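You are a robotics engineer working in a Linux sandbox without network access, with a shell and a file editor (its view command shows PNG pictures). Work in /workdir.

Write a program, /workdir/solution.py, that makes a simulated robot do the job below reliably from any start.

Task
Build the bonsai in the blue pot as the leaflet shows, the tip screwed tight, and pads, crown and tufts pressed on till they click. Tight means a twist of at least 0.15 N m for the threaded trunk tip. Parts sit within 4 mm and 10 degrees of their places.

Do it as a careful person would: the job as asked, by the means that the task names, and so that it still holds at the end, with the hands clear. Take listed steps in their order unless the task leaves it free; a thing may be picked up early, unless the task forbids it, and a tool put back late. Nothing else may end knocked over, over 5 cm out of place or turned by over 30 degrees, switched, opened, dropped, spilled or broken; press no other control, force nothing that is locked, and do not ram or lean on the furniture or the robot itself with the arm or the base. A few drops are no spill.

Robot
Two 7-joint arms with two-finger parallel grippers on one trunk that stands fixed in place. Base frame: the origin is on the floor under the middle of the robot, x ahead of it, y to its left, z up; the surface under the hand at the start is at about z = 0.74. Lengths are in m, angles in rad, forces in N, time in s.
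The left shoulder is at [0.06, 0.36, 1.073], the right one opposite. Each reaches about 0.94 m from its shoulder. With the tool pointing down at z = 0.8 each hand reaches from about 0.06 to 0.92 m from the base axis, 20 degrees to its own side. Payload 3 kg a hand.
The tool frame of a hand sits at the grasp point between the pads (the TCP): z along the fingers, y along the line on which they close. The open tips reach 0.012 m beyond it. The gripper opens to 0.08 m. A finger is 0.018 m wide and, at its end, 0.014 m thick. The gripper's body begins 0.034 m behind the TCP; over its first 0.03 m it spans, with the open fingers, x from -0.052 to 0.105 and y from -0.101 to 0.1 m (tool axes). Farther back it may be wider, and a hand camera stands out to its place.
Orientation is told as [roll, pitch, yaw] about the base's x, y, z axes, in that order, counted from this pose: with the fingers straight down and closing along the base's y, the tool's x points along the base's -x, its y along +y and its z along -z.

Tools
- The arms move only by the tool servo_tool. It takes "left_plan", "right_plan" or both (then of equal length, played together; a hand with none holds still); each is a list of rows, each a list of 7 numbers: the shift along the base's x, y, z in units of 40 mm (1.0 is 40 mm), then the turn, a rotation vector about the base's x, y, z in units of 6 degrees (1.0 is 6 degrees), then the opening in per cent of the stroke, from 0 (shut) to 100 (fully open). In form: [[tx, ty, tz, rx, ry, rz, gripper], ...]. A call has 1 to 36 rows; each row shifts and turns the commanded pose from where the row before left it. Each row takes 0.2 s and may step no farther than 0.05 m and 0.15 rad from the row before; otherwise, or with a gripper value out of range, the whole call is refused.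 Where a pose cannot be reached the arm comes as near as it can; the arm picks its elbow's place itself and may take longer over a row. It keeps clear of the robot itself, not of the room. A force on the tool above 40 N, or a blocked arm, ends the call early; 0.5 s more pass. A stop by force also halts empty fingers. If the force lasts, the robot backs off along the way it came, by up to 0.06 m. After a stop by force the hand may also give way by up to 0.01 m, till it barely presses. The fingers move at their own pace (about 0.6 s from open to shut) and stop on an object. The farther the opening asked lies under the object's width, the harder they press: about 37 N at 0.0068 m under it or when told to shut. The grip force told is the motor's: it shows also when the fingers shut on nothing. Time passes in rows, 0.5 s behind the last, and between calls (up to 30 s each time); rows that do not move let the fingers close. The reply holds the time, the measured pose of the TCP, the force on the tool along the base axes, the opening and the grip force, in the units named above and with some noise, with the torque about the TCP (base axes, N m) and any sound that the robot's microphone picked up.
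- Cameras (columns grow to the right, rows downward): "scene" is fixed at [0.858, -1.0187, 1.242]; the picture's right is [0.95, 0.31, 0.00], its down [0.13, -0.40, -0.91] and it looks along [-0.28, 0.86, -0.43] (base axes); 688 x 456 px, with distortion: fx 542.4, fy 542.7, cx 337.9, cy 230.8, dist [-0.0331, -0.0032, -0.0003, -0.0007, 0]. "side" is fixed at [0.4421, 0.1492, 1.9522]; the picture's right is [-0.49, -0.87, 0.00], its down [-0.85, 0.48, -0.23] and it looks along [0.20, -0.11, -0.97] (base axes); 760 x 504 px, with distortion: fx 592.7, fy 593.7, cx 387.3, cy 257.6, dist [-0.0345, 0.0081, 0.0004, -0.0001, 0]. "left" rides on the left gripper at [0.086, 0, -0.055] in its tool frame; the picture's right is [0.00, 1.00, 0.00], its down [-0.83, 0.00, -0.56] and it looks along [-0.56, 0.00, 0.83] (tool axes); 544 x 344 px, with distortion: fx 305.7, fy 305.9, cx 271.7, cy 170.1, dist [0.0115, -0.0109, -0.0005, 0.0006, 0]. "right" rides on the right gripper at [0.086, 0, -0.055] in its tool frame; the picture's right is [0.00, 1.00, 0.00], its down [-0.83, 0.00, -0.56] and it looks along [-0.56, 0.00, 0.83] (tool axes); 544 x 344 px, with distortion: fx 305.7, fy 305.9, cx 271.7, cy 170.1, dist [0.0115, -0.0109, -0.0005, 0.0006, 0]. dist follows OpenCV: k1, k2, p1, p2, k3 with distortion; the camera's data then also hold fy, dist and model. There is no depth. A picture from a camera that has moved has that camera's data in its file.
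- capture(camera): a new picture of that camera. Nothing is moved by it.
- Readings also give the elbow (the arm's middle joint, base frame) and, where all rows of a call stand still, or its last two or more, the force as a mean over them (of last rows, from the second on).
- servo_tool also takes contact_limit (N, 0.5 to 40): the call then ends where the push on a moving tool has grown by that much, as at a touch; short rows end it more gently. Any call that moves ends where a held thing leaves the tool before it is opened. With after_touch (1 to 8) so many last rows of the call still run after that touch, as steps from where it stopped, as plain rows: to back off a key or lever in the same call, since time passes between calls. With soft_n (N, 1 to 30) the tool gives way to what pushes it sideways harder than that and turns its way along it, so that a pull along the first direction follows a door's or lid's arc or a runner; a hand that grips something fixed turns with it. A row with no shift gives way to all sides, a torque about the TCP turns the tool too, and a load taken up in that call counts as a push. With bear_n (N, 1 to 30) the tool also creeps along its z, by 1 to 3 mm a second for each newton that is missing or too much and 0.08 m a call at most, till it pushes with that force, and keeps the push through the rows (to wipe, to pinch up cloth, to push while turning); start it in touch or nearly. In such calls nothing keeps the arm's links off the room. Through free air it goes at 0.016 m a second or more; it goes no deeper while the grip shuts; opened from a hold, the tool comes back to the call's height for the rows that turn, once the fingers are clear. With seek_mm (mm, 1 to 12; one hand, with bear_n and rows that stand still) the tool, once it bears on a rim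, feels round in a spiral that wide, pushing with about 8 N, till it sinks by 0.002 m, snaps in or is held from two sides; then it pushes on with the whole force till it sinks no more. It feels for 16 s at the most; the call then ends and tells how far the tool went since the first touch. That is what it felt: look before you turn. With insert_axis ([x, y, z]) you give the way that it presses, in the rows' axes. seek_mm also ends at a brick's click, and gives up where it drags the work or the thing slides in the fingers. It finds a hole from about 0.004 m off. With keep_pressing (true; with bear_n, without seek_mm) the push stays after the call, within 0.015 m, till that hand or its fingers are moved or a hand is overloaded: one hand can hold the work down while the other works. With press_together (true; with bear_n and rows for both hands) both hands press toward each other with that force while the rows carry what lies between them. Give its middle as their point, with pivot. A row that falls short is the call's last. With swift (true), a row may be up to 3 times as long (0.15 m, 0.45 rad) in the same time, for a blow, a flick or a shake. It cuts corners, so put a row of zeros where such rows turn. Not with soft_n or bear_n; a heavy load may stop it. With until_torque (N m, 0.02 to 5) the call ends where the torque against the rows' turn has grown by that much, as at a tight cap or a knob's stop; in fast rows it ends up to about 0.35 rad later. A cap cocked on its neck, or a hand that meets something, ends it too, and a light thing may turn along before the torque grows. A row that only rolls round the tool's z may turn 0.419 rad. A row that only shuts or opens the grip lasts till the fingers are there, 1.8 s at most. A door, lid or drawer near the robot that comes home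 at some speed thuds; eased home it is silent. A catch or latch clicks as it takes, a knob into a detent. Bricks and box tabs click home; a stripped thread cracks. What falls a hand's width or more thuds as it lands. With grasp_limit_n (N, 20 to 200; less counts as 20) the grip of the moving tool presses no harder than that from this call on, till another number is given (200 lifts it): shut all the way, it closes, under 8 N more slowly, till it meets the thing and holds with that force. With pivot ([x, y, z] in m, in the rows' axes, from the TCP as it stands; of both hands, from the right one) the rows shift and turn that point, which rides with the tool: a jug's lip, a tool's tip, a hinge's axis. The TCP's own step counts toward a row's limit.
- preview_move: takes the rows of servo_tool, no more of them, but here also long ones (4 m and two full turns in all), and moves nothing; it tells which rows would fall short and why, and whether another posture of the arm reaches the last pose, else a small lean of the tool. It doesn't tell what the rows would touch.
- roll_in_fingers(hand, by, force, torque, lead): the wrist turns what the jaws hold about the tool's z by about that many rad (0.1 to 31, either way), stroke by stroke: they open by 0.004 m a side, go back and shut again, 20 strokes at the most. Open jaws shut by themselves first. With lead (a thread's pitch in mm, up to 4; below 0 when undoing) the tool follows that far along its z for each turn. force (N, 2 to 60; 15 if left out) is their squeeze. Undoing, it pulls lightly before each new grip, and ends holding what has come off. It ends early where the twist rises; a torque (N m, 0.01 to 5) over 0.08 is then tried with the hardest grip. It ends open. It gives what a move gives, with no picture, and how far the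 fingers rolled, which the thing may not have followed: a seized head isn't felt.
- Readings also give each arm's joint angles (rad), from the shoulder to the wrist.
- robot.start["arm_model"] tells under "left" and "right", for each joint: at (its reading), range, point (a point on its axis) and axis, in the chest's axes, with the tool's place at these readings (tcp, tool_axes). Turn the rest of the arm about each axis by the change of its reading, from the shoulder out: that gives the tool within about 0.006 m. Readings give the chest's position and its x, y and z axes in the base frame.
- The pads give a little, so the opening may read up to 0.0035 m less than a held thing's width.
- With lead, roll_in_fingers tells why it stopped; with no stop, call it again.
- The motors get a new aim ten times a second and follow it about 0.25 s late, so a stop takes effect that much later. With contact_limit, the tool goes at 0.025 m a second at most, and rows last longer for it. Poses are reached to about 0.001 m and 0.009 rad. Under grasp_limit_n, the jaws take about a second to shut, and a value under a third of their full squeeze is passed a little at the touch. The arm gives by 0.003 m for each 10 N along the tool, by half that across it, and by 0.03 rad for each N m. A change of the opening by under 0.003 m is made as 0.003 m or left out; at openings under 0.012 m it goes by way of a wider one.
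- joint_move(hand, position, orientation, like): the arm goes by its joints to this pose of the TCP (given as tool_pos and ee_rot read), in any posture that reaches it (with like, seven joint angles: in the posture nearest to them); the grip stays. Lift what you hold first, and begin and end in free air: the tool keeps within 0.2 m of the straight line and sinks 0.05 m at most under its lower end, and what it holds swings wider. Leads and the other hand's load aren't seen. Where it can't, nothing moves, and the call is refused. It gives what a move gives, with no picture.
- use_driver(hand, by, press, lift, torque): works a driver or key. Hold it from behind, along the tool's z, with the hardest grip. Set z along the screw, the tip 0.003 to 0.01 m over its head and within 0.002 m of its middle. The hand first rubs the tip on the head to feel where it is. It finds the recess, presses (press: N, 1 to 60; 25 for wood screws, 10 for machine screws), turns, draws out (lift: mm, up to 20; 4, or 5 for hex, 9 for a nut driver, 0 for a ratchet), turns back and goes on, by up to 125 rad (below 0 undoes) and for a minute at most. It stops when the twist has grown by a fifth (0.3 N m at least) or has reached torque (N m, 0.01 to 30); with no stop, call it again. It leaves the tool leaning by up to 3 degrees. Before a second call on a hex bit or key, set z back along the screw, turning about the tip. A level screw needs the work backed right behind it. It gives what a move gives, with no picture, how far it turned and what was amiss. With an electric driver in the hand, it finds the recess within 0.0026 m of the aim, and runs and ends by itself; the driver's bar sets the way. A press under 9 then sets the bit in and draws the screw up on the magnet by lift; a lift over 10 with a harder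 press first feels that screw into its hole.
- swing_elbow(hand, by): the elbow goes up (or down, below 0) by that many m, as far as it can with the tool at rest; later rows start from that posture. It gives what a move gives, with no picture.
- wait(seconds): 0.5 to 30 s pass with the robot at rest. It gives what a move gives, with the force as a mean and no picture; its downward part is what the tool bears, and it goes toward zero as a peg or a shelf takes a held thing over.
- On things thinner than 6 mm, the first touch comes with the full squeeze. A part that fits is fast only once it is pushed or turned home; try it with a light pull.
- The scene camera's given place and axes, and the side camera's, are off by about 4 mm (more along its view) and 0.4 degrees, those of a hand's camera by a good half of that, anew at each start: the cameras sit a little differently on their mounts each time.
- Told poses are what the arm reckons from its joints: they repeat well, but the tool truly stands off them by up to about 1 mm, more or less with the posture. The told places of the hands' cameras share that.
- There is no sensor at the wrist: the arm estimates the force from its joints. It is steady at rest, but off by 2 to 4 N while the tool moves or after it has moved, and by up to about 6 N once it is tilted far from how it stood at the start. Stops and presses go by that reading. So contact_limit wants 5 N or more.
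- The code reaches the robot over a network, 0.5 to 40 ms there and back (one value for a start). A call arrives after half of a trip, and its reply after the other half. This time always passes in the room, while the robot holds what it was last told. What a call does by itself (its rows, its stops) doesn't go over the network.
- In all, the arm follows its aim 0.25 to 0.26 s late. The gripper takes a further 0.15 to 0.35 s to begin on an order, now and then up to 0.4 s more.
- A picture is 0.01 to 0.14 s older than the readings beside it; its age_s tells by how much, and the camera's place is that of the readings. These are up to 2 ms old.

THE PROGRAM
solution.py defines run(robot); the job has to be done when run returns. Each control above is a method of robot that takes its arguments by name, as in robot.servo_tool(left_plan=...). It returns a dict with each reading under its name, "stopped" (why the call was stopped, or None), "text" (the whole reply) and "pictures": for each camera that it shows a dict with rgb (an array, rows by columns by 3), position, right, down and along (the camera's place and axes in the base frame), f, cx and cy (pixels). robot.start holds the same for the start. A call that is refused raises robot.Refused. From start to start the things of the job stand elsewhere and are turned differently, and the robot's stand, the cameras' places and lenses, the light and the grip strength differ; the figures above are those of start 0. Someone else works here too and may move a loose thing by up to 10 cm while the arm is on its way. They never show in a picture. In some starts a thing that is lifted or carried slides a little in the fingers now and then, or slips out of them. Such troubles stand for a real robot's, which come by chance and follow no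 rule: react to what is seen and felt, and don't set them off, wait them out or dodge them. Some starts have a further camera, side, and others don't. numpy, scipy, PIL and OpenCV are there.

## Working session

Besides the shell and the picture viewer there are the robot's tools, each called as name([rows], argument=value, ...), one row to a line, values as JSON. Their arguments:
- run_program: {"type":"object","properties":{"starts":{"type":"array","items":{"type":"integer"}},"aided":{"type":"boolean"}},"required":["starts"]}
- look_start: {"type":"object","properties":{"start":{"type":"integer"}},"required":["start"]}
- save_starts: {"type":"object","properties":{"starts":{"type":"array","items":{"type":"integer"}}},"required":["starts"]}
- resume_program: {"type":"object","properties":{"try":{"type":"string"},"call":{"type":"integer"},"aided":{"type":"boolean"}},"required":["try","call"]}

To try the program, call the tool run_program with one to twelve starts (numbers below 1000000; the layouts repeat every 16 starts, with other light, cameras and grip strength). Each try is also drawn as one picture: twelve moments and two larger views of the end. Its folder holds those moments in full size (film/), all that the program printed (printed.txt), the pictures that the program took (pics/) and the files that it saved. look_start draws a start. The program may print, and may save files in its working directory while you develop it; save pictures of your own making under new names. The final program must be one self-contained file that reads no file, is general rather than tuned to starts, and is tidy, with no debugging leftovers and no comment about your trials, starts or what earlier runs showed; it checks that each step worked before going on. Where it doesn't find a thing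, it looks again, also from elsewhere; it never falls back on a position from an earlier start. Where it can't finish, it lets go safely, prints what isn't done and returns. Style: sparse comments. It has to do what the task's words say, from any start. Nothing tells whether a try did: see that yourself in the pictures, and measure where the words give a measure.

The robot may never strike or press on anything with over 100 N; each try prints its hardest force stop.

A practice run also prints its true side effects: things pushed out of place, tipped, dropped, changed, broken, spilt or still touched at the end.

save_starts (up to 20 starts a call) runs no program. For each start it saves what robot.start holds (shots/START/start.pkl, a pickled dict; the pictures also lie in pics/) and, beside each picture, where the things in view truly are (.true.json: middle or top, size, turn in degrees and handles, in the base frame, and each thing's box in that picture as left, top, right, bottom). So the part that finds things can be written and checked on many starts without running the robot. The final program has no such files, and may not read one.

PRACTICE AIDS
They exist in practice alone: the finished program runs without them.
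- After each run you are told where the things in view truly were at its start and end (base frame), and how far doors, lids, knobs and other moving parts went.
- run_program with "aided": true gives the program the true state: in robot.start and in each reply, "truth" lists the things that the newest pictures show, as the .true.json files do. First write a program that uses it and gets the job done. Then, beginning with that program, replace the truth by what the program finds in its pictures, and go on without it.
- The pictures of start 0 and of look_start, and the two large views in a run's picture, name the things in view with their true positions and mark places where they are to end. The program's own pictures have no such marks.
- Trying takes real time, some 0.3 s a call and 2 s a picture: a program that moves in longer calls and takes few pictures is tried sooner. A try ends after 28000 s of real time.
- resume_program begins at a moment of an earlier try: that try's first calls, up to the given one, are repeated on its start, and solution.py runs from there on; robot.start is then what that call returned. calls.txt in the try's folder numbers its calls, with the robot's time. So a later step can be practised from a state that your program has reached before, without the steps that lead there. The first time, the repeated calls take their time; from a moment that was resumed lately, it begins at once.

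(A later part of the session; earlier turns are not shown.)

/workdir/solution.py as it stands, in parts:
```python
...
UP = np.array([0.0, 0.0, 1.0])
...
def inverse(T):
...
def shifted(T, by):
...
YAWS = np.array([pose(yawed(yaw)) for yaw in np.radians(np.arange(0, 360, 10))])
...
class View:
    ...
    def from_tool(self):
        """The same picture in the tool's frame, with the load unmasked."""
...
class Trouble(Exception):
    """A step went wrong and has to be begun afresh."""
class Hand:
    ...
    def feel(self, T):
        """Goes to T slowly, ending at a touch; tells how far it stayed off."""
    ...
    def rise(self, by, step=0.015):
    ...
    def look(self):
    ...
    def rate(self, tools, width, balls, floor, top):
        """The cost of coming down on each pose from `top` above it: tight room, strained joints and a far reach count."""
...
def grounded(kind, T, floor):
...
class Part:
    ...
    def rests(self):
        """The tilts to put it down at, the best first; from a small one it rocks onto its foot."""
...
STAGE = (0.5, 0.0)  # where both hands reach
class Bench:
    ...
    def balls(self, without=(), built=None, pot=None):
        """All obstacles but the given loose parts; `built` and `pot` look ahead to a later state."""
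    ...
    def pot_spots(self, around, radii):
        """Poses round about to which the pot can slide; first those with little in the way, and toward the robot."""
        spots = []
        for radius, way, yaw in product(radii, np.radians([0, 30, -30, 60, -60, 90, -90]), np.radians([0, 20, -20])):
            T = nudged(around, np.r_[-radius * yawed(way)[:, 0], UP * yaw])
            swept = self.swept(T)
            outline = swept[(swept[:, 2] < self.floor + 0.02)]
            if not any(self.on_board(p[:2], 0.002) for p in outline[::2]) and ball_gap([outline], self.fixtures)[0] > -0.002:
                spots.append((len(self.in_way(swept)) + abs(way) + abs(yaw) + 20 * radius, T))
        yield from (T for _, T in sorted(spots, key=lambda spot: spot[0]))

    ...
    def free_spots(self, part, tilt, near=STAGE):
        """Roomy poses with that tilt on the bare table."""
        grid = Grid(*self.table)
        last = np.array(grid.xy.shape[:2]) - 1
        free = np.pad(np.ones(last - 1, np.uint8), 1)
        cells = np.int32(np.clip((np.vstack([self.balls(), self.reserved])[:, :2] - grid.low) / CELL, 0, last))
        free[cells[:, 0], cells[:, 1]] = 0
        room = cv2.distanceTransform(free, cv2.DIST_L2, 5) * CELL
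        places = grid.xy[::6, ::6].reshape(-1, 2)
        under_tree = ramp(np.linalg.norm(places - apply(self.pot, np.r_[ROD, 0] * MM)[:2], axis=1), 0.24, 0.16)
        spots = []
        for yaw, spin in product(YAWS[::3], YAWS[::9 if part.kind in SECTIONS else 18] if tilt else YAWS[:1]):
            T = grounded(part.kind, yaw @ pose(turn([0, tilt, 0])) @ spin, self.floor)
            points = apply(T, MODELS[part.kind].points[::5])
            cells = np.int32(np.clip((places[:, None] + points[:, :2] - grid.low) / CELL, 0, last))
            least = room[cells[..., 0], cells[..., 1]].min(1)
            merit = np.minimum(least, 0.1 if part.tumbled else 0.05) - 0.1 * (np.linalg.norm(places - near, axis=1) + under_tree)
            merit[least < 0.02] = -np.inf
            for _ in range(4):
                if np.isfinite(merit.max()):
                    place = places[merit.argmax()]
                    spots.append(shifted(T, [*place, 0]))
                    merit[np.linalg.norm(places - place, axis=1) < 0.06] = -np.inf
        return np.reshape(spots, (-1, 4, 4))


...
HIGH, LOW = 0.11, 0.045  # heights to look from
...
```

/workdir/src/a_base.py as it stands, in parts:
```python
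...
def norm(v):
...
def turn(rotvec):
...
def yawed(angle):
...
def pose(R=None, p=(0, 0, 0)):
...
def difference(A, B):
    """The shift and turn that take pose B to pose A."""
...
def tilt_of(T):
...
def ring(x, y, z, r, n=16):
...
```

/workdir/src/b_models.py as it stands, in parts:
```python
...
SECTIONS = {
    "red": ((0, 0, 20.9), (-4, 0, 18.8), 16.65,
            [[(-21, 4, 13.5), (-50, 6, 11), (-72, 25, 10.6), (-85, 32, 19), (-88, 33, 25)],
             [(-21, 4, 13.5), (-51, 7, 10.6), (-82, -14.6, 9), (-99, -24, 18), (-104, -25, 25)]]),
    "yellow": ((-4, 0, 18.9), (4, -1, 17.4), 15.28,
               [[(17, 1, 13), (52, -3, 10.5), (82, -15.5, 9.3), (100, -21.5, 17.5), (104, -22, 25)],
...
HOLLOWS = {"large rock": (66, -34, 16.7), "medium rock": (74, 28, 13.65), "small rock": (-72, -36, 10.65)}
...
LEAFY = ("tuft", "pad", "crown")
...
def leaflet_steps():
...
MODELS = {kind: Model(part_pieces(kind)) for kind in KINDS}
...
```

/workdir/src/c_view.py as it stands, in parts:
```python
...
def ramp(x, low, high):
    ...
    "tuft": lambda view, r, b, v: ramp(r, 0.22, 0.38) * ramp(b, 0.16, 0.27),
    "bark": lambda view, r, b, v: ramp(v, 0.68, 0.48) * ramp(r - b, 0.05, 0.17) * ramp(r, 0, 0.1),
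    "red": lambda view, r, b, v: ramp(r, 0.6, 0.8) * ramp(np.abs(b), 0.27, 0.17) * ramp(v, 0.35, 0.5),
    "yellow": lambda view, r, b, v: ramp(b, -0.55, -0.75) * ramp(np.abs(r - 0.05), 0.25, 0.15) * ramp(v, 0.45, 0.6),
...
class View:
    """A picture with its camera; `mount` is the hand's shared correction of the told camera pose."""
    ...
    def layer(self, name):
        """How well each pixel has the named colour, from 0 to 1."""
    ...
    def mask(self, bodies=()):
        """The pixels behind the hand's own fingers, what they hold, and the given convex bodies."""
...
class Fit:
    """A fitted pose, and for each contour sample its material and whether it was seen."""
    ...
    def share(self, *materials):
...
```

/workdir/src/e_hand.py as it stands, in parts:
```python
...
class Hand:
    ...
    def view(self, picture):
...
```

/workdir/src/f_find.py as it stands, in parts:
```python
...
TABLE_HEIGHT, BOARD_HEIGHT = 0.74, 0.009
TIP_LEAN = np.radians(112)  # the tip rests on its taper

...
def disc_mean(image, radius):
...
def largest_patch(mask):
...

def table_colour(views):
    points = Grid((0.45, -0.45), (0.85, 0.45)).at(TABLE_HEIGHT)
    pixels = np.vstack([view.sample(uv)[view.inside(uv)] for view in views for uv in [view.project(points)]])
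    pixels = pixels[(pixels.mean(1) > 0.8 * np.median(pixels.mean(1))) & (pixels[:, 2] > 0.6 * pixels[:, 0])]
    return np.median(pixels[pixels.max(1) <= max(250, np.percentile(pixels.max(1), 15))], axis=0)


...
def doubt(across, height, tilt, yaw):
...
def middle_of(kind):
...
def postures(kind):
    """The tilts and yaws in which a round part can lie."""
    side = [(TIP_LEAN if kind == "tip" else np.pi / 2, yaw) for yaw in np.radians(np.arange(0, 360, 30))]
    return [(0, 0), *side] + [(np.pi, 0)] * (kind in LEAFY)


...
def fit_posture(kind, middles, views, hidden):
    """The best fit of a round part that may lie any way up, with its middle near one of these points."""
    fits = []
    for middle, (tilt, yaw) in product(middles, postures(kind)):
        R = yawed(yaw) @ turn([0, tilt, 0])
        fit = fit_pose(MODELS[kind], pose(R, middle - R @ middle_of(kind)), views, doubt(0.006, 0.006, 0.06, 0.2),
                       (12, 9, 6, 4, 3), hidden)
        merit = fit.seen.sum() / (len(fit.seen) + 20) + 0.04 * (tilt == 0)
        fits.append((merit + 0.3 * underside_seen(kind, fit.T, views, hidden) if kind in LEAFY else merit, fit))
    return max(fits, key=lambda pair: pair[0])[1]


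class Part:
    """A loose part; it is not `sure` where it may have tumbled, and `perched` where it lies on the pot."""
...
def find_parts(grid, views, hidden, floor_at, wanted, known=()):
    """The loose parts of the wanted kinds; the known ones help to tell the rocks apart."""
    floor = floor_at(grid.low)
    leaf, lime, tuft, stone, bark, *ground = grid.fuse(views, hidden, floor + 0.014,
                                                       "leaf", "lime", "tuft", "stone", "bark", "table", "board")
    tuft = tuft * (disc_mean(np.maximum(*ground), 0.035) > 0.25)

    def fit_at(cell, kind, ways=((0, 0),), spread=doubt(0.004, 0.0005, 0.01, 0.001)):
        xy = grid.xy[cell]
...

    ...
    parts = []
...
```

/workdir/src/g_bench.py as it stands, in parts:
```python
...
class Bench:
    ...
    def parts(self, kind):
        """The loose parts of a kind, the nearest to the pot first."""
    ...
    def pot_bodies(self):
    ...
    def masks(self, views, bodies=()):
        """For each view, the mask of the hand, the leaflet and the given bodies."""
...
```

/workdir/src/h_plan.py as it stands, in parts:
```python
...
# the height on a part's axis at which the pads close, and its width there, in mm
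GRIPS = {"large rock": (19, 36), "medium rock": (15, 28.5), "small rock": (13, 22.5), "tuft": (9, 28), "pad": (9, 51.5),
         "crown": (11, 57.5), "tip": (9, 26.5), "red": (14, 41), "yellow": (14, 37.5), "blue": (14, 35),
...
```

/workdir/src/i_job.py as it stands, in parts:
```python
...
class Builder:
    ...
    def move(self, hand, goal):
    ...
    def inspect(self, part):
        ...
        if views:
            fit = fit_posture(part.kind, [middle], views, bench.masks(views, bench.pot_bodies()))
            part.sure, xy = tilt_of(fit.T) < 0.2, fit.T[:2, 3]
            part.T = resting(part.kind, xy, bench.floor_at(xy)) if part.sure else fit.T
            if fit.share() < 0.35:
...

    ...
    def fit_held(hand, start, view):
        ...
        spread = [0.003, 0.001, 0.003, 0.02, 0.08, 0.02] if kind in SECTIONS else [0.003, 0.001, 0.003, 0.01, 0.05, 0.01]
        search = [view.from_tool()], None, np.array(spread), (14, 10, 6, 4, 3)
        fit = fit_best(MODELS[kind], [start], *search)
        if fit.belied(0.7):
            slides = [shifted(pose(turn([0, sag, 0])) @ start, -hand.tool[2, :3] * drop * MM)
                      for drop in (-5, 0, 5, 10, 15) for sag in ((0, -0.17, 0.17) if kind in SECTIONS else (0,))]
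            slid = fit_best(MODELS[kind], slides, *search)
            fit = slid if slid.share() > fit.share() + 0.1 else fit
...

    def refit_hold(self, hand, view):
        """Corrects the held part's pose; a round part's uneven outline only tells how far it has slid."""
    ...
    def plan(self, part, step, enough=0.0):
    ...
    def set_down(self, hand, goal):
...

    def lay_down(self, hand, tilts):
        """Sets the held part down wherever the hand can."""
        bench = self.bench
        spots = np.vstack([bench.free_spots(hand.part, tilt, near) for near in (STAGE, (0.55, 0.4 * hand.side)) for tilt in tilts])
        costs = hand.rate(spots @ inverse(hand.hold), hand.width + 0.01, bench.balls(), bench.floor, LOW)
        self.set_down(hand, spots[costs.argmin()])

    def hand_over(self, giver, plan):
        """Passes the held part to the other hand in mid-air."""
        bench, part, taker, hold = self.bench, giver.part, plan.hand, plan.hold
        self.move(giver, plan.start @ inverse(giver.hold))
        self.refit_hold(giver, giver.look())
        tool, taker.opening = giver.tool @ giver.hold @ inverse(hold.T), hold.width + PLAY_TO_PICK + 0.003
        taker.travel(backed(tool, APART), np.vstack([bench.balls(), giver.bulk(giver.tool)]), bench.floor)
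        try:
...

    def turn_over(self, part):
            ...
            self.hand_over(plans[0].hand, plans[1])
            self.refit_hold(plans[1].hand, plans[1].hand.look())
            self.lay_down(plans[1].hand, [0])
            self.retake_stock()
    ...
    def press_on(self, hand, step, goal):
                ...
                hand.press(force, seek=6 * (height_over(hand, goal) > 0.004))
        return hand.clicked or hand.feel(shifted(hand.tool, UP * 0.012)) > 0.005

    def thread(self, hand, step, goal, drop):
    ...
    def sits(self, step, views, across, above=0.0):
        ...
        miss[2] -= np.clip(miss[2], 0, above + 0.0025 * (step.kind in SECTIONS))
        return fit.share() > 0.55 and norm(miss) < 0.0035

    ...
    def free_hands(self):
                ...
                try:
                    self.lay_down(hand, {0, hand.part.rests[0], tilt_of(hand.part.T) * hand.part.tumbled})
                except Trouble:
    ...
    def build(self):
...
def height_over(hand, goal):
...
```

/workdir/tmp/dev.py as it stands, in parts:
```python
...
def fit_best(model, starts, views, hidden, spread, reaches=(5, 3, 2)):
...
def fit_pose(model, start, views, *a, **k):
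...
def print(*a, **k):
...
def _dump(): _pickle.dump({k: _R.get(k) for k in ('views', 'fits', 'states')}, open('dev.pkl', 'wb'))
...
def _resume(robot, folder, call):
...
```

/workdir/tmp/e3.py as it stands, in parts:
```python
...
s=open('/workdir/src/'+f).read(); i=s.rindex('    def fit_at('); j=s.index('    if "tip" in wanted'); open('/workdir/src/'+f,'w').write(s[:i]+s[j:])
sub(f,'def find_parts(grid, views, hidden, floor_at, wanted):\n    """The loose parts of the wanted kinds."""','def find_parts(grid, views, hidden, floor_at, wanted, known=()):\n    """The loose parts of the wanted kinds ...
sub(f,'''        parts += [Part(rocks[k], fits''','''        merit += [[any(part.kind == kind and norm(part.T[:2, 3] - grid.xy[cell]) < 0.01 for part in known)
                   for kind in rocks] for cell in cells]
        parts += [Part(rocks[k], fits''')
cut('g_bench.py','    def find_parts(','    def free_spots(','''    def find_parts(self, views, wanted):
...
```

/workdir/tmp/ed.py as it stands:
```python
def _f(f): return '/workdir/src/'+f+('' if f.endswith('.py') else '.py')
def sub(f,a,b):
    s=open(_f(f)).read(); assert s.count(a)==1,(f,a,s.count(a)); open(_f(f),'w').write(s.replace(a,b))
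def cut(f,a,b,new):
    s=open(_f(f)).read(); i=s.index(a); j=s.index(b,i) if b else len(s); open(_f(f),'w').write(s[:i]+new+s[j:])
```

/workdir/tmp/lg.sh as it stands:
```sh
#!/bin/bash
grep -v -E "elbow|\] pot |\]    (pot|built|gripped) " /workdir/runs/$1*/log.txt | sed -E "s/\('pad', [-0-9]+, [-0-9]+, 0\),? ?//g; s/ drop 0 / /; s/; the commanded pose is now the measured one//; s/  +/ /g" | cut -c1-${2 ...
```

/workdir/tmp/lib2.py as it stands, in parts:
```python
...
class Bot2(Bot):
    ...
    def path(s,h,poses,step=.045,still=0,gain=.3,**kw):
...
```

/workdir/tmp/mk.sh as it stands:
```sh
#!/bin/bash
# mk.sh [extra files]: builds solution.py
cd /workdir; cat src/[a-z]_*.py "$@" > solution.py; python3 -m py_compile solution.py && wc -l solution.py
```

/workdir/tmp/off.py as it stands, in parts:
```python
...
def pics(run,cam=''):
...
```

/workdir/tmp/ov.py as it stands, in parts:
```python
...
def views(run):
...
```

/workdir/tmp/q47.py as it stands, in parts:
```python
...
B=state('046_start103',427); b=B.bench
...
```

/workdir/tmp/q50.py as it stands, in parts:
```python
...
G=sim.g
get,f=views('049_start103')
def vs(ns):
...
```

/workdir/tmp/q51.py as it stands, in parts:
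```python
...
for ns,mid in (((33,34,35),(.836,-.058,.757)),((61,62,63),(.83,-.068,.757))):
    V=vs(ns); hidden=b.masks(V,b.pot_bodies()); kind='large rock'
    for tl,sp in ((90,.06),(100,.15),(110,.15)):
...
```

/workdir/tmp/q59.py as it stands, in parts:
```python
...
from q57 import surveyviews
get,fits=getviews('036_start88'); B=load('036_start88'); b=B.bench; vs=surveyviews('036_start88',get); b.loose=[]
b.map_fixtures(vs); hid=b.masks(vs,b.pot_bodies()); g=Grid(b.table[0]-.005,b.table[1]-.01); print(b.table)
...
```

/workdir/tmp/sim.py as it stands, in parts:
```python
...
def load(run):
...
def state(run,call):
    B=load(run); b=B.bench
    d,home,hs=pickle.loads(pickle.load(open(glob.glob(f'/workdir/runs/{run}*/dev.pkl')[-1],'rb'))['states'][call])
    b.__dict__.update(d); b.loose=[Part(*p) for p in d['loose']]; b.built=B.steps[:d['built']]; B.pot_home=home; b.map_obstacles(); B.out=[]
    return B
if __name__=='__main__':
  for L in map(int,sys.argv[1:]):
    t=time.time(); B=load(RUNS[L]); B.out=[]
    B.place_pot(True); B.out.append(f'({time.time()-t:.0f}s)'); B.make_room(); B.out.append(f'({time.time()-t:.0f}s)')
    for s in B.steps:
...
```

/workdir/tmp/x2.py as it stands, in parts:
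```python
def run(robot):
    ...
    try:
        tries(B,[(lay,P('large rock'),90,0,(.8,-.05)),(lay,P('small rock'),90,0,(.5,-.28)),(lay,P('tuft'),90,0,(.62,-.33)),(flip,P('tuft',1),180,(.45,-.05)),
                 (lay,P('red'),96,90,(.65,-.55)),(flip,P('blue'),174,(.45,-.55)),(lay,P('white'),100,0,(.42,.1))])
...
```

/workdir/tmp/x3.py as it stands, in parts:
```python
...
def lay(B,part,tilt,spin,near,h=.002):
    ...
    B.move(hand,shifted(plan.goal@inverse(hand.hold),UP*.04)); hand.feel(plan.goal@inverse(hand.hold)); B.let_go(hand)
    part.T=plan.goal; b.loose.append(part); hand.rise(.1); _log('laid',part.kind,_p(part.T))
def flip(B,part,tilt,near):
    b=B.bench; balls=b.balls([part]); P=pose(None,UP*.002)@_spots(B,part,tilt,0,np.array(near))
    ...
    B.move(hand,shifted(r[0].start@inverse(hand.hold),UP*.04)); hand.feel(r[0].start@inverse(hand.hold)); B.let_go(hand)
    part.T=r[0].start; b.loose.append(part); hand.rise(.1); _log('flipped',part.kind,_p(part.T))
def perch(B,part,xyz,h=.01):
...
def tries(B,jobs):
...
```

```bash
cd /workdir/tmp; cp -r ../src ../src_bak9; cat > r1.py <<'EOF'
# regression of find_parts on the first surveys: r1.py out.pkl runs...
from sim import *
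import time
def first(run):
    D=pickle.load(open(run+'/dev.pkl','rb')); V=D['views']; P=pics(os.path.basename(run)); P=P[len(P)-len(V):]
    call=min(D['states']); d,home,hs=pickle.loads(D['states'][call])
    b=Bench(); b.__dict__.update(d); ref=[Part(*p) for p in d['loose']]; b.loose=[]; b.built=[]
    out=[]
    for n in range(1,13):
        h,meta,m,gn,*rest=V[n]; meta=dict(meta); meta['rgb']=cv2.imread(P[n-1])[:,:,::-1]; k=int(h=='right')
        v=View(meta,hs[k][0],hs[k][1],*rest); v.n=n; out.append(v)
    return b,ref,out
if __name__=='__main__':
  for pat in sys.argv[1:]:
    for run in sorted(glob.glob(f'/workdir/runs/{pat}')):
        try: b,ref,V=first(run)
        except Exception as e: print(run,'skip',repr(e)); continue
        t=time.time(); b.find_parts(V,Counter(s.kind for s in leaflet_steps())); bad=[]
        for p in ref:
            q=min(b.parts(p.kind),key=lambda q:norm(q.T[:3,3]-p.T[:3,3]),default=None)
            if q is None: bad.append(('missing',p.kind)); continue
            d=difference(q.T,p.T); dz=np.degrees(np.arccos(np.clip(q.T[:3,2]@p.T[:3,2],-1,1)))
            if norm(d[:3])>.004 or dz>8 or (p.kind in SECTIONS and abs(d[5])>.08): bad.append((p.kind,(d[:3]*1e3).round(),round(dz)))
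        print(os.path.basename(run),len(ref),len(b.loose),bad,f'{time.time()-t:.0f}s',flush=True)
EOF
python3 - <<'EOF'
from ed import *
sub('c_view','''    "bark": lambda view, r, b, v: ramp(v, 0.68, 0.48) * ramp(r - b, 0.05, 0.17) * ramp(r, 0, 0.1),
''','''    "dark bark": lambda view, r, b, v: ramp(v, 0.68, 0.48) * ramp(r - b, 0.05, 0.17) * ramp(r, 0, 0.1),
    "lit bark": lambda view, r, b, v: ramp(v, 0.98, 0.88) * ramp(np.abs(b + 0.1), 0.16, 0.1) * ramp(r, 0.13, 0.19),
    "bark": lambda view, r, b, v: np.maximum(view.layer("dark bark"), view.layer("lit bark")),
''')
sub('f_find','''def table_colour(views):''','''def inner_hull(mask):
    """The convex hull of a mask's largest patch, less a narrow border."""
    hull = np.zeros(mask.shape, np.uint8)
    cv2.fillConvexPoly(hull, cv2.convexHull(np.int32(np.argwhere(largest_patch(mask))[:, ::-1])), 1)
    return cv2.erode(hull, np.ones((7, 7), np.uint8), borderValue=0)


def table_colour(views):''')
sub('f_find','''    tuft = tuft * (disc_mean(np.maximum(*ground), 0.035) > 0.25)
''','''    tuft = tuft * (disc_mean(np.maximum(*ground), 0.035) > 0.25)
    bark = bark * inner_hull(disc_mean(np.maximum(*ground), 0.005) > 0.6)
''')
sub('f_find','''TIP_LEAN = np.radians(112)  # the tip rests on its taper''','''TIP_LEAN, ROCK_LEAN = np.radians([112, 105])  # lying, they rest on their tapers''')
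sub('f_find','''    side = [(TIP_LEAN if kind == "tip" else np.pi / 2, yaw) for yaw in np.radians(np.arange(0, 360, 30))]
    return [(0, 0), *side] + [(np.pi, 0)] * (kind in LEAFY)''','''    lean = np.pi / 2 if kind in LEAFY else ROCK_LEAN if kind in HOLLOWS else TIP_LEAN
    return [(0, 0), *((lean, yaw) for yaw in np.radians(np.arange(0, 360, 30)))] + [(np.pi, 0)] * (kind in LEAFY)''')
sub('f_find','''        fit = fit_pose(MODELS[kind], pose(R, middle - R @ middle_of(kind)), views, doubt(0.006, 0.006, 0.06, 0.2),
                       (12, 9, 6, 4, 3), hidden)
''','''        spread = doubt(0.006, 0.006, 0.12 if tilt == ROCK_LEAN else 0.06, 0.2)
        fit = fit_pose(MODELS[kind], pose(R, middle - R @ middle_of(kind)), views, spread, (12, 9, 6, 4, 3), hidden)
''')
sub('i_job','''            fit = fit_posture(part.kind, [middle], views, bench.masks(views, bench.pot_bodies()))
''','''            middles = [middle, *(middle + ring(0, 0, 0, 0.006, 4))] if part.kind in HOLLOWS else [middle]
            fit = fit_posture(part.kind, middles, views, bench.masks(views, bench.pot_bodies()))
''')
EOF
cat > r2.py <<'EOF'
from sim import *
import time
from ov import views
def vs(run,ns):
    get,f=views(run); V=[View.__new__(View) for _ in ns]
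    for v,n in zip(V,ns): v.__dict__.update(get(n).__dict__)
    return V
for run,call,kind,n,xy in (('036_start88',352,'medium rock',23,None),('038_start88',524,'medium rock',80,(.399,-.196)),('039_start101',144,'medium rock',44,(.552,.0755)),('039_start97',163,'small rock',49,(.4786,-.1086)),('042_start113',96,'large rock',37,(.47,-.1434)),
    ('047_start121',119,'medium rock',42,(.7666,.129)),('047_start122',252,'small rock',70,(.589,-.193)),('049_start103',234,'large rock',35,(.836,-.058)),('049_start103',334,'large rock',63,(.83,-.068))):
    try: B=state(run,call)
    except Exception as e: print(run,repr(e)); continue
    b=B.bench; V=vs(run,range(n-2,n+1)); hidden=b.masks(V,b.pot_bodies()); middle=np.r_[xy or (.575,-.275),b.floor+middle_of(kind)[2]]
    middles = [middle, *(middle + ring(0, 0, 0, 0.006, 4))]; t=time.time(); out=[]
    for tilt,yaw in postures(kind):
        R = yawed(yaw) @ turn([0, tilt, 0])
        fit=max((fit_pose(MODELS[kind], pose(R, m - R @ middle_of(kind)), V, doubt(0.006, 0.006, 0.12 if tilt == ROCK_LEAN else 0.06, 0.2),(12, 9, 6, 4, 3), hidden) for m in middles),key=Fit.share)
        out.append((round(fit.share(),2),round(np.degrees(tilt_of(fit.T)))))
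    print(run,kind,out[0],max(out[1:]),f'{time.time()-t:.0f}s')
EOF
python3 r2.py
```

```text
036_start88 KeyError(352)
038_start88 medium rock (0.72, 2) (0.71, 109) 1s
039_start101 medium rock (0.75, 2) (0.68, 104) 1s
039_start97 small rock (0.87, 3) (0.77, 97) 1s
042_start113 large rock (0.85, 3) (0.57, 108) 1s
047_start121 medium rock (0.84, 1) (0.69, 107) 1s
047_start122 small rock (0.87, 2) (0.8, 108) 1s
049_start103 large rock (0.46, 4) (0.59, 105) 1s
049_start103 large rock (0.5, 2) (0.71, 109) 1s
```

```bash
cd /workdir/tmp; (python3 r1.py '047_*' > o1.txt 2>&1 &) ; python3 r1.py '042_*' '039_*' '040_*' '041_*' ; sleep 5; cat o1.txt
```

```text
042_start100 20 20 [] 2s
042_start103 20 20 [] 2s
042_start104 20 20 [] 2s
042_start109 20 20 [] 2s
042_start112 20 20 [] 2s
042_start113 20 20 [] 2s
039_start100 20 20 [] 2s
039_start101 20 20 [] 2s
039_start102 20 20 [] 2s
039_start111 20 20 [] 2s
039_start96 20 20 [] 2s
039_start97 20 20 [] 3s
039_start98 20 20 [] 2s
039_start99 20 20 [] 2s
/workdir/runs/040_start102 skip ValueError('min() iterable argument is empty')
041_start100 20 20 [] 2s
041_start102 20 20 [] 2s
041_start105 20 20 [] 3s
041_start106 20 20 [] 2s
041_start107 20 20 [] 2s
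041_start108 20 20 [] 2s
041_start109 20 20 [] 3s
041_start110 20 20 [] 2s
047_start114 20 20 [] 3s
047_start115 20 20 [] 2s
047_start116 20 20 [] 2s
047_start117 20 20 [] 3s
047_start118 20 20 [] 2s
047_start119 20 20 [] 2s
047_start120 20 20 [] 2s
047_start121 20 20 [] 2s
047_start122 20 20 [] 2s
047_start123 20 20 [] 2s
047_start124 20 20 [] 2s
047_start125 20 20 [] 2s
```

```bash
cd /workdir/tmp; python3 - <<'EOF'
s=open('r2.py').read()
i=s.index("(('036_start88'"); j=s.index(":\n    try")
open('r3.py','w').write(s[:i]+"(('038_start88',524,'medium rock',26,(.577,-.275)),('038_start88',524,'medium rock',54,(.577,-.275)))"+s[j:])
EOF
python3 r3.py; bash lg.sh 049 190 | sed -n 120,230p
```

```text
038_start88 medium rock (0.76, 1) (0.88, 98) 1s
038_start88 medium rock (0.76, 0) (0.82, 106) 1s
[1391|275|c629] perched blue [149, 150, 151, 152, 153, 154, 155, 156] [710.3 125.5 794.1] z[0.01, -0.11, 0.99] h-47.7 0.01 n165
[1391|275|c629] loose 18 [('crown', 393, -245, 0), ('tuft', 490, -193, 0), ('tuft', 753, 62, 0), ('yellow', 452, 491, 8), ('white', 615, 367, 1), ('orange', 519, 240, 1), ('tip', 717, 112, 1
[1391|283|c629] >> shift_pot [0. 0. 0.]mm [0. 0. 0.]deg
[1391|283|c629] >> make_room 
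[1391|290|c629] >> move_aside ('tip', array([716.8, 111.7]))
[1391|296|c629] plan tip left cost 2.03 lean 100 w 31 at [3.5 0.2 4.4] from [720.3 123.4 758.1] z[-0.13, -0.04, -0.99] h-124.1 to [379.3 -58.2 757.9] z[-0.13, 0.22, -0.97] h120.0
[1424|296|c632] part [157] [ 0.8 -0.2 -0.7]mm [ 2.4 -0.1 3.5]deg share 0.90 n80 last 0.90 n80
[1426|296|c634] part [157, 158] [ 0.3 -1.6 0.6]mm [ 5.9 -0.3 1.2]deg share 0.87 n197 last 0.88 n113
[1434|296|c641] took tip w 0.0276 grip 25.1
[1542|316|c695] perched red [171, 172, 173, 174, 175, 176, 177, 178] [713.1 120.8 793.2] z[0.07, 0.12, 0.99] h-115.9 0.01 n351
[1542|317|c695] perched blue [171, 172, 173, 174, 175, 176, 177, 178] [ 487.2 -130.9 794.8] z[0.23, 0.03, 0.97] h89.7 0.02 n365
[1542|317|c695] loose 18 [('crown', 393, -248, 0), ('tuft', 490, -193, 0), ('tuft', 753, 62, 0), ('yellow', 452, 490, 10), ('white', 615, 367, 0), ('orange', 519, 241, 0), ('tip', 374, -47, 
[1542|320|c695] == 0 large rock
[1542|323|c695] plan large rock right cost 0.74 lean 15 w 36 at [0. 0. 7.5] from [826.1 -73.6 766.5] z[0.23, 0.11, -0.97] h-154.8 to [560. -52.7 804.1] z[-0.17, 0.2, -0.97] h-50.0
[1570|323|c701] part [179] [-1.2 0.9 0.1]mm [-0. 0. -0.]deg share 0.67 n84 last 0.67 n84
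[1573|323|c704] part [179, 180] [ 0.1 -0.3 0.3]mm [-0. 0. 0.]deg share 0.60 n199 last 0.55 n115
[1581|323|c710] took large rock w 0.0331 grip 24.8
[1587|324|c713] held [181] [-0.6 0.6 1.1]mm [ 0. 0.1 -0. ]deg share 0.54 n83 last 0.54 n83
[1587|324|c713] held [181] [ 1.6 -0.8 2.6]mm [-0.1 -0.6 0. ]deg share 0.55 n71 last 0.55 n71
[1588|324|c715] held [182] [0.6 0.8 0.3]mm [ 0.1 -0.5 -0. ]deg share 0.63 n84 last 0.63 n84
[1588|324|c715] held [182] [1.9 0.8 5.1]mm [ 0.1 -0.5 -0. ]deg share 0.63 n84 last 0.63 n84
[1595|324|c721] lowered to 4.6 (asked -2) off [-0.4 0.3 4.6]mm [-0.2 -0.3 -0.1]deg F [-2.7, -0.4, 0.1] w 0.0329
[1596|324|c723] held [183] [0.4 0.3 0.8]mm [ 0.1 -0.1 -0. ]deg share 0.70 n84 last 0.70 n84
[1600|324|c727] lowered to 5.1 (asked -2) off [ 2.4 -0.2 5.1]mm [ 0. 0.3 -0.1]deg F [-0.4, 0.1, -0.1] w 0.0329
[1601|324|c729] held [184] [0.2 0.3 0.7]mm [ 0.1 0.1 -0. ]deg share 0.75 n83 last 0.75 n83
[1606|324|c733] lowered to 4.1 (asked -2) off [0.8 1.6 4.1]mm [ 0.1 -0.3 0. ]deg F [-2.4, 1.4, 0.4] w 0.0329
[1607|324|c735] held [185] [0.1 0.4 0.9]mm [ 0.1 0.3 -0. ]deg share 0.76 n84 last 0.76 n84
[1610|324|c738] lowered to 4.3 (asked -2) off [2.1 3.2 4.3]mm [-0.2 0.3 0.1]deg F [-2.2, 1.2, 2.6] w 0.0329
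[1611|324|c740] held [186] [-0.1 0.3 1. ]mm [ 0.1 0.4 -0. ]deg share 0.70 n84 last 0.70 n84
[1615|324|c743] lowered to 3.9 (asked -2) off [-0.8 1.1 3.9]mm [ 0.1 -0.3 0.1]deg F [-1.6, 1.5, 1.8] w 0.0329
[1616|324|c745] held [187] [-0.3 0.3 1.2]mm [ 0.1 0.3 -0. ]deg share 0.73 n83 last 0.73 n83
[1619|324|c747] lowered to 2.8 (asked -2) off [-2. 3.2 2.8]mm [-0.1 0.2 -0.4]deg F [-1.0, 0.3, -0.9] w 0.0329
[1622|324|c749] >> confirm 
[1622|324|c750] == 1 medium rock
[1622|335|c750] plan medium rock right cost 0.78 lean -0 w 28 at [0. 0. 7.5] from [445.4 36.4 762.8] z[-0.0, -0.0, -1.0] h-176.3 to [620.3 -58.9 800.3] z[0.0, 0.0, -1.0] h-90.0
[1640|335|c753] part [189] [ 3.7 -0.4 0.1]mm [-0. 0. -0.]deg share 0.91 n57 last 0.91 n57
[1642|335|c757] part [189, 190] [ 0.4 -0.2 0.2]mm [ 0. 0. -0.]deg share 0.85 n140 last 0.81 n83
[1650|335|c763] took medium rock w 0.0251 grip 25.0
[1656|336|c766] held [191] [ 2.7 0.1 -1.4]mm [0.1 0.3 0. ]deg share 1.00 n70 last 1.00 n70
[1657|336|c768] held [192] [ 3. -0. -1.6]mm [0. 0.4 0. ]deg share 1.00 n71 last 1.00 n71
[1664|336|c774] lowered to -1.6 (asked -2) off [-0.2 0.7 -1.6]mm [-0.3 0.1 -0.3]deg F [-0.6, -1.0, 1.5] w 0.0251
[1667|336|c776] >> confirm 
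[1667|336|c777] == 2 small rock
[1667|351|c777] plan small rock left cost 1.30 lean -0 w 22 at [0. 0. 7.5] from [444.4 -57.4 760.8] z[0.0, -0.0, -1.0] h167.9 to [553.6 85.9 798.3] z[-0.0, 0.0, -1.0] h130.0
[1692|352|c780] part [194] [-1.8 0.4 0. ]mm [-0. 0. 0.]deg share 0.78 n46 last 0.78 n46
[1695|352|c784] part [194, 195] [ 0.2 -0.4 0.1]mm [-0. 0. -0.]deg share 0.88 n112 last 0.95 n66
[1702|352|c789] took small rock w 0.02 grip 24.9
[1704|352|c791] held [196] [ 1.2 0.2 -1.4]mm [0. 0.3 0. ]deg share 0.96 n48 last 0.96 n48
[1708|352|c795] held [197] [ 1.4 0.1 -1.3]mm [ 0. 0.5 -0. ]deg share 1.00 n49 last 1.00 n49
[1711|352|c798] lowered to -0.3 (asked -2) off [ 0. -0.5 -0.3]mm [-0.3 0.2 -0.3]deg F [-1.3, 3.0, 3.7] w 0.02
[1714|352|c800] >> confirm 
[1714|352|c801] == 3 tuft
[1714|354|c801] plan tuft left cost 1.23 lean -8 w 28 at [0. 0. 7.5] from [753.2 63.3 756.8] z[-0.09, -0.11, -0.99] h-130.0 to [551. -9.9 803.1] z[0.07, 0.12, -0.99] h60.0
[1723|354|c804] part [199] [ 1.3 -1.2 0. ]mm [-0. 0. -0.]deg share 1.00 n54 last 1.00 n54
[1724|354|c806] part [199, 200] [0.2 0.1 0. ]mm [0. 0. 0.]deg share 0.98 n131 last 0.97 n77
[1732|354|c812] took tuft w 0.026 grip 24.6
[1742|355|c816] held [201] [ 0.5 -0.2 0.2]mm [-0. -0.4 -0. ]deg share 1.00 n59 last 1.00 n59
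[1744|355|c819] held [202] [ 0.7 -0.1 0.3]mm [-0. -0.6 0. ]deg share 1.00 n59 last 1.00 n59
[1748|355|c821] lowered to 0.1 (asked -2) off [-0.1 -0.5 0.1]mm [ 0.1 -0.2 -0.1]deg F [-3.3, 0.6, 6.3] w 0.026
[1748|355|c822] left stopped: None | heard snap F [-8.5, 5.3, 20.1] w 0.026 z 0.8026 []
[1750|355|c822] pressed 19 seek 0 off [-0.2 -0.8 -1.1]mm [ 0.1 -0.2 0.2]deg F [-8.5, 5.3, 20.1] w 0.026
[1754|355|c824] == 4 tuft
[1754|359|c824] plan tuft right cost 0.90 lean -0 w 28 at [0. 0. 7.5] from [ 490. -192.5 756.8] z[0.0, 0.0, -1.0] h-170.0 to [550.3 51. 803.1] z[0.0, 0.0, -1.0] h-70.0
[1767|359|c827] part [203] [-0.1 -0.5 0. ]mm [-0. -0. -0.]deg share 1.00 n57 last 1.00 n57
[1769|359|c830] part [203, 204] [ 0.1 -0.1 0. ]mm [-0. -0. -0.]deg share 1.00 n136 last 1.00 n79
[1777|359|c836] took tuft w 0.0262 grip 24.7
[1785|360|c840] held [205] [ 2.3 -0.1 1.6]mm [-0. -0.6 0. ]deg share 0.97 n58 last 0.97 n58
[1787|360|c843] held [206] [ 0.4 -0.4 -0.5]mm [-0. -0.3 -0. ]deg share 1.00 n59 last 1.00 n59
[1791|360|c846] lowered to 10.7 (asked -2) off [ 0.6 -0.5 10.7]mm [-0.2 -0.2 0.3]deg F [-0.8, 0.8, 2.1] w 0.026
[1791|360|c847] right stopped: stopped in row 3 (right hand): the force on the tool passed its limit at 40 N (the readings are from after the stop); the commanded pose is now the me | heard 
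[1798|360|c847] pressed 19 seek 6 off [-1.9 4.5 10. ]mm [-0.2 -0. -0.4]deg F [-2.4, 0.0, 2.0] w 0.026
[1798|360|c848] right stopped: stopped in row 3 (right hand): it sank and bears again, or is held from two sides | heard None F [-3.1, -0.8, 3.7] w 0.026 z 0.8066 [(' first touch', [-0.0067,
[1811|360|c848] pressed 24 seek 6 off [-8.5 11.1 1.7]mm [ 0. -1.1 -3. ]deg F [-3.1, -0.8, 3.7] w 0.026
[1813|360|c849] pressed 29 seek 0 off [-7.8 11.6 0.2]mm [ 0.5 -2. -3.3]deg F [-13.6, -10.8, 30.0] w 0.026
[1817|360|c852] == 5 red section
!!! red section: no red was found
[1908|378|c903] perched red [219, 220, 221, 222, 223, 224, 225, 226] [ 699.6 -122.8 828.2] z[-0.0, -0.0, 1.0] h143.9 0.01 n251
[1908|380|c903] perched blue [219, 220, 221, 222, 223, 224, 225, 226] [ 703.4 -122.5 829.3] z[-0.0, -0.06, 1.0] h-135.8 0.02 n201
[1908|380|c903] loose 13 [('crown', 395, -248, 0), ('yellow', 452, 490, 9), ('white', 616, 367, 1), ('orange', 519, 241, 1), ('tip', 373, -46, 112)]
[1908|381|c903] >> shift_pot [0. 0. 0.]mm [0. 0. 0.]deg
[1908|381|c903] >> make_room 
[1908|384|c903] == 5 red section
!!! red section: no red was found
[2012|402|c951] perched red [239, 240, 241, 242, 243, 244, 245, 246] [ 690.7 -123. 828.3] z[0.0, 0.0, 1.0] h172.0 0.01 n323
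[2012|403|c951] perched blue [239, 240, 241, 242, 243, 244, 245, 246] [712.9 133.2 828.3] z[0.0, -0.0, 1.0] h-84.0 0.00 n146
[2012|403|c951] loose 13 [('crown', 393, -248, 0), ('yellow', 452, 490, 9), ('white', 615, 367, 1), ('orange', 519, 241, 1), ('tip', 373, -47, 112)]
[2012|405|c951] >> shift_pot [0. 0. 0.]mm [0. 0. 0.]deg
[2012|405|c951] >> make_room 
[2012|408|c951] == 5 red section
!!! red section: no red was found
[2114|425|c1003] perched red [259, 260, 261, 262, 263, 264, 265, 266] [ 695.5 -122.7 828.2] z[-0.08, -0.13, 0.99] h148.0 0.01 n306
[2114|426|c1003] perched blue [259, 260, 261, 262, 263, 264, 265, 266] [ 697.9 -120.6 828.4] z[-0.0, -0.0, 1.0] h-124.0 0.00 n212
[2114|426|c1003] loose 13 [('crown', 393, -250, 0), ('yellow', 452, 490, 10), ('white', 615, 367, 1), ('orange', 519, 241, 1), ('tip', 373, -46, 112)]
[2114|428|c1003] >> shift_pot [0. 0. 0.]mm [0. 0. 0.]deg
[2114|428|c1003] >> make_room 
[2114|431|c1003] == 5 red section
!!! red section: no red was found
[2213|448|c1052] perched red [279, 280, 281, 282, 283, 284, 285, 286] [ 694.2 -123.7 828.2] z[-0.0, -0.0, 1.0] h164.1 0.01 n287
[2213|449|c1052] perched blue [279, 280, 281, 282, 283, 284, 285, 286] [ 697.9 -120.4 828.3] z[-0.0, -0.0, 1.0] h-124.0 0.01 n223
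[2213|452|c1052] perched tip [279, 280, 281, 282, 283, 284, 285, 286] [593.5 31.7 789.1] z[-0.02, -0.94, -0.34] h91.8 0.34 n448
[2213|452|c1052] loose 12 [('crown', 393, -248, 0), ('yellow', 452, 490, 8), ('white', 615, 366, 1), ('orange', 519, 240, 1)]
[2213|454|c1052] >> shift_pot [0. 0. 0.]mm [0. 0. 0.]deg
[2213|454|c1052] >> make_room 
[2213|457|c1052] == 5 red section
!!! red section: no red was found
[2319|473|c1106] perched red [299, 300, 301, 302, 303, 304, 305, 306] [ 694.5 -123.7 828.3] z[-0.01, -0.01, 1.0] h164.1 0.01 n263
[2319|475|c1106] perched blue [299, 300, 301, 302, 303, 304, 305, 306] [ 697.9 -120.5 828.3] z[-0.0, -0.0, 1.0] h-120.0 0.00 n218
[2319|475|c1106] loose 13 [('crown', 393, -245, 0), ('yellow', 452, 490, 9), ('white', 615, 367, 0), ('orange', 519, 240, 1), ('tip', 374, -47, 113)]
[2319|476|c1106] >> shift_pot [0. 0. 0.]mm [0. 0. 0.]deg
[2319|476|c1106] >> make_room 
[2319|479|c1106] == 5 red section
```

```bash
cd /workdir/tmp; python3 - <<'EOF'
from ed import *
sub('i_job','''        return fit.share() > 0.55 and norm(miss) < 0.0035''','''        return fit.share() > (0.68 if step.kind in HOLLOWS else 0.55) and norm(miss) < 0.0035''')
sub('i_job','''        return hand.clicked or hand.feel(shifted(hand.tool, UP * 0.012)) > 0.005
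''','''        on_peg = norm(difference(hand.tool @ hand.hold, goal)[:2]) < 0.005 and height_over(hand, goal) < 0.003
        return hand.clicked or on_peg and hand.feel(shifted(hand.tool, UP * 0.012)) > 0.005
''')
sub('i_job','''        search = [view.from_tool()], None, np.array(spread), (14, 10, 6, 4, 3)
        fit = fit_best(MODELS[kind], [start], *search)
''','''        search = [view.from_tool()], None, np.array(spread), (14, 10, 6, 4, 3)
        model = hand.part.model
        fit = fit_best(model, [start], *search)
''')
sub('i_job','''            slid = fit_best(MODELS[kind], slides, *search)''','''            slid = fit_best(model, slides, *search)''')
cut('i_job','    def lay_down(self','    def hand_over(self','''    def lay_down(self, hand, tilts):
        """Sets the held part down wherever the hand can."""
        bench, part, regions = self.bench, hand.part, (STAGE, (0.55, 0.4 * hand.side))
        spots = np.vstack([bench.free_spots(part, tilt, near) for near, tilt in product(regions, tilts)])
        costs = hand.rate(spots @ inverse(hand.hold), hand.width + 0.01, bench.balls(), bench.floor, LOW)
        if np.isinf(costs).all():
            raise Trouble(f"no spot to lay the {part.kind} down")
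        self.set_down(hand, spots[costs.argmin()])
        part.sure = False

''')
sub('i_job','''        self.move(giver, plan.start @ inverse(giver.hold))
        self.refit_hold(giver, giver.look())
''','''        self.refit_hold(giver, giver.look())
        self.move(giver, plan.start @ inverse(giver.hold))
''')
sub('i_job','''            self.refit_hold(plans[1].hand, plans[1].hand.look())
''','')
sub('i_job','''                    self.lay_down(hand, {0, hand.part.rests[0], tilt_of(hand.part.T) * hand.part.tumbled})''',
'''                    self.lay_down(hand, {0, None})''')
sub('g_bench','''        """Roomy poses with that tilt on the bare table."""''','''        """Roomy poses on the bare table, with that tilt or, for None, as the part lay."""''')
sub('g_bench','''        spots = []
        for yaw, spin in product(YAWS[::3], YAWS[::9 if part.kind in SECTIONS else 18] if tilt else YAWS[:1]):
            T = grounded(part.kind, yaw @ pose(turn([0, tilt, 0])) @ spin, self.floor)
''','''        spins = YAWS[::9 if part.kind in SECTIONS else 18] if tilt else YAWS[:1]
        leans, spots = [pose(part.T[:3, :3])] if tilt is None else pose(turn([0, tilt, 0])) @ spins, []
        for yaw, lean in product(YAWS[::3], leans):
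            T = grounded(part.kind, yaw @ lean, self.floor)
''')
s=open('x3.py').read()
s=s.replace("part.T=plan.goal; b.loose.append(part); hand.rise(.1)","part.T=plan.goal; part.sure=False; b.loose.append(part); hand.rise(.1)")
s=s.replace("part.T=r[0].start; b.loose.append(part)","part.T=r[0].start; part.sure=False; b.loose.append(part)")
s=s.replace("    part.T=plan.goal; b.loose.append(part)\n","    part.T=plan.goal; part.perched=True; b.loose.append(part)\n")
open('x3.py','w').write(s)
EOF
cat > x2.py <<'EOF'
def run(robot):
    B=_resume(robot,'042_start103',56); b=B.bench; P=lambda k,i=0: b.parts(k)[i]
    try:
        tries(B,[(lay,P('large rock'),90,0,(.8,-.05)),(flip,P('tuft',1),180,(.45,-.05)),
                 (lay,P('red'),96,90,(.65,-.55)),(flip,P('blue'),174,(.45,-.55)),(lay,P('white'),100,0,(.42,.1))])
        B.steps=B.steps[:10]
        B.build()
    finally: _dump()
EOF
cd ..; bash tmp/mk.sh tmp/dev.py tmp/x3.py tmp/x2.py; grep -n "B.steps\[:10\]" solution.py; grep -n "wanted" src/i_job.py
```

```text
2591 solution.py
2589:        B.steps=B.steps[:10]
88:        wanted, closer = Counter(step.kind for step in self.steps if step not in bench.built), []
89:        bench.find_parts(views, wanted)
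90:        if wanted - bench.count():
93:            bench.find_parts(views + closer, wanted)
96:        for kind in wanted - bench.count() if closer else ():
```

```bash
cd /workdir; sed -i '/B.steps=B.steps\[:10\]/d' tmp/x2.py; bash tmp/mk.sh tmp/dev.py tmp/x3.py tmp/x2.py; ls runs | tail -5; head -3 runs/049*/calls.txt
```

```text
2590 solution.py
047_start123
047_start124
047_start125
048_start103
049_start103
1 3.2 s servo_tool
2 4.2 s swing_elbow
3 7.1 s servo_tool
```

resume_program(try="042_start103", call=56)

```text
start 103: the program ran to its end; ended at 2500 s after 1268 calls; force stops 0; side effects: none; picture: runs/050_start103/film.png
truly, at the start (base frame, m): glazed pot middle [0.591, 0.015, 0.839], turned -89.0 degrees; large rock middle [0.396, 0.103, 0.76], turned -67.0 degrees; medium rock middle [0.449, 0.036, 0.755], turned -103.0 degrees; small rock middle [0.444, -0.059, 0.753], turned -47.0 degrees; thickest trunk section middle [0.446, 0.329, 0.768], turned -176.0 degrees; thick trunk section middle [0.419, 0.521, 0.759], turned 131.0 degrees; medium trunk section middle [0.415, 0.209, 0.767], turned -94.0 degrees; thin trunk section middle [0.678, 0.39, 0.759], turned 104.0 degrees; thinnest trunk section middle [0.539, 0.241, 0.768], turned 7.0 degrees; blossom tuft middle [0.385, -0.054, 0.75], turned -159.0 degrees; blossom tuft middle [0.754, 0.062, 0.75], turned 133.0 degrees; foliage pad middle [0.382, 0.023, 0.75], turned -76.0 degrees; foliage pad middle [0.411, -0.137, 0.75], turned -92.0 degrees; foliage pad middle [0.585, -0.2, 0.75], turned 57.0 degrees; foliage pad middle [0.748, -0.184, 0.75], turned 63.0 degrees; foliage pad middle [0.395, -0.392, 0.75], turned -96.0 degrees
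truly, at the end (base frame, m): glazed pot middle [0.59, 0.016, 0.839], turned -90.0 degrees; large rock middle [0.555, -0.048, 0.797], turned -7.0 degrees; medium rock middle [0.618, -0.057, 0.792], turned -15.0 degrees; small rock middle [0.554, 0.088, 0.79], turned -84.0 degrees; thickest trunk section middle [0.608, 0.069, 0.817], turned -90.0 degrees; thick trunk section middle [0.612, -0.019, 0.843], turned -90.0 degrees; medium trunk section middle [0.636, 0.026, 0.869], turned -90.0 degrees; thin trunk section middle [0.607, 0.046, 0.895], turned -90.0 degrees; thinnest trunk section middle [0.604, 0.004, 0.921], turned -90.0 degrees; blossom tuft middle [0.549, 0.052, 0.796], turned 93.0 degrees; blossom tuft middle [0.55, -0.008, 0.796], turned -38.0 degrees; foliage pad middle [0.637, 0.112, 0.836], turned 44.0 degrees; foliage pad middle [0.579, 0.128, 0.836], turned 17.0 degrees; foliage pad middle [0.64, -0.061, 0.862], turned 37.0 degrees; foliage pad middle [0.584, -0.08, 0.862], turned 123.0 degrees; foliage pad middle [0.598, 0.08, 0.914], turned 124.0 degrees
large rock: the blue slipped out
large rock: the large rock slipped out
yellow section: the yellow slipped out
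blue section: the blue slipped out
crown on the tip: no clear way for the left arm
The bonsai is built.
```

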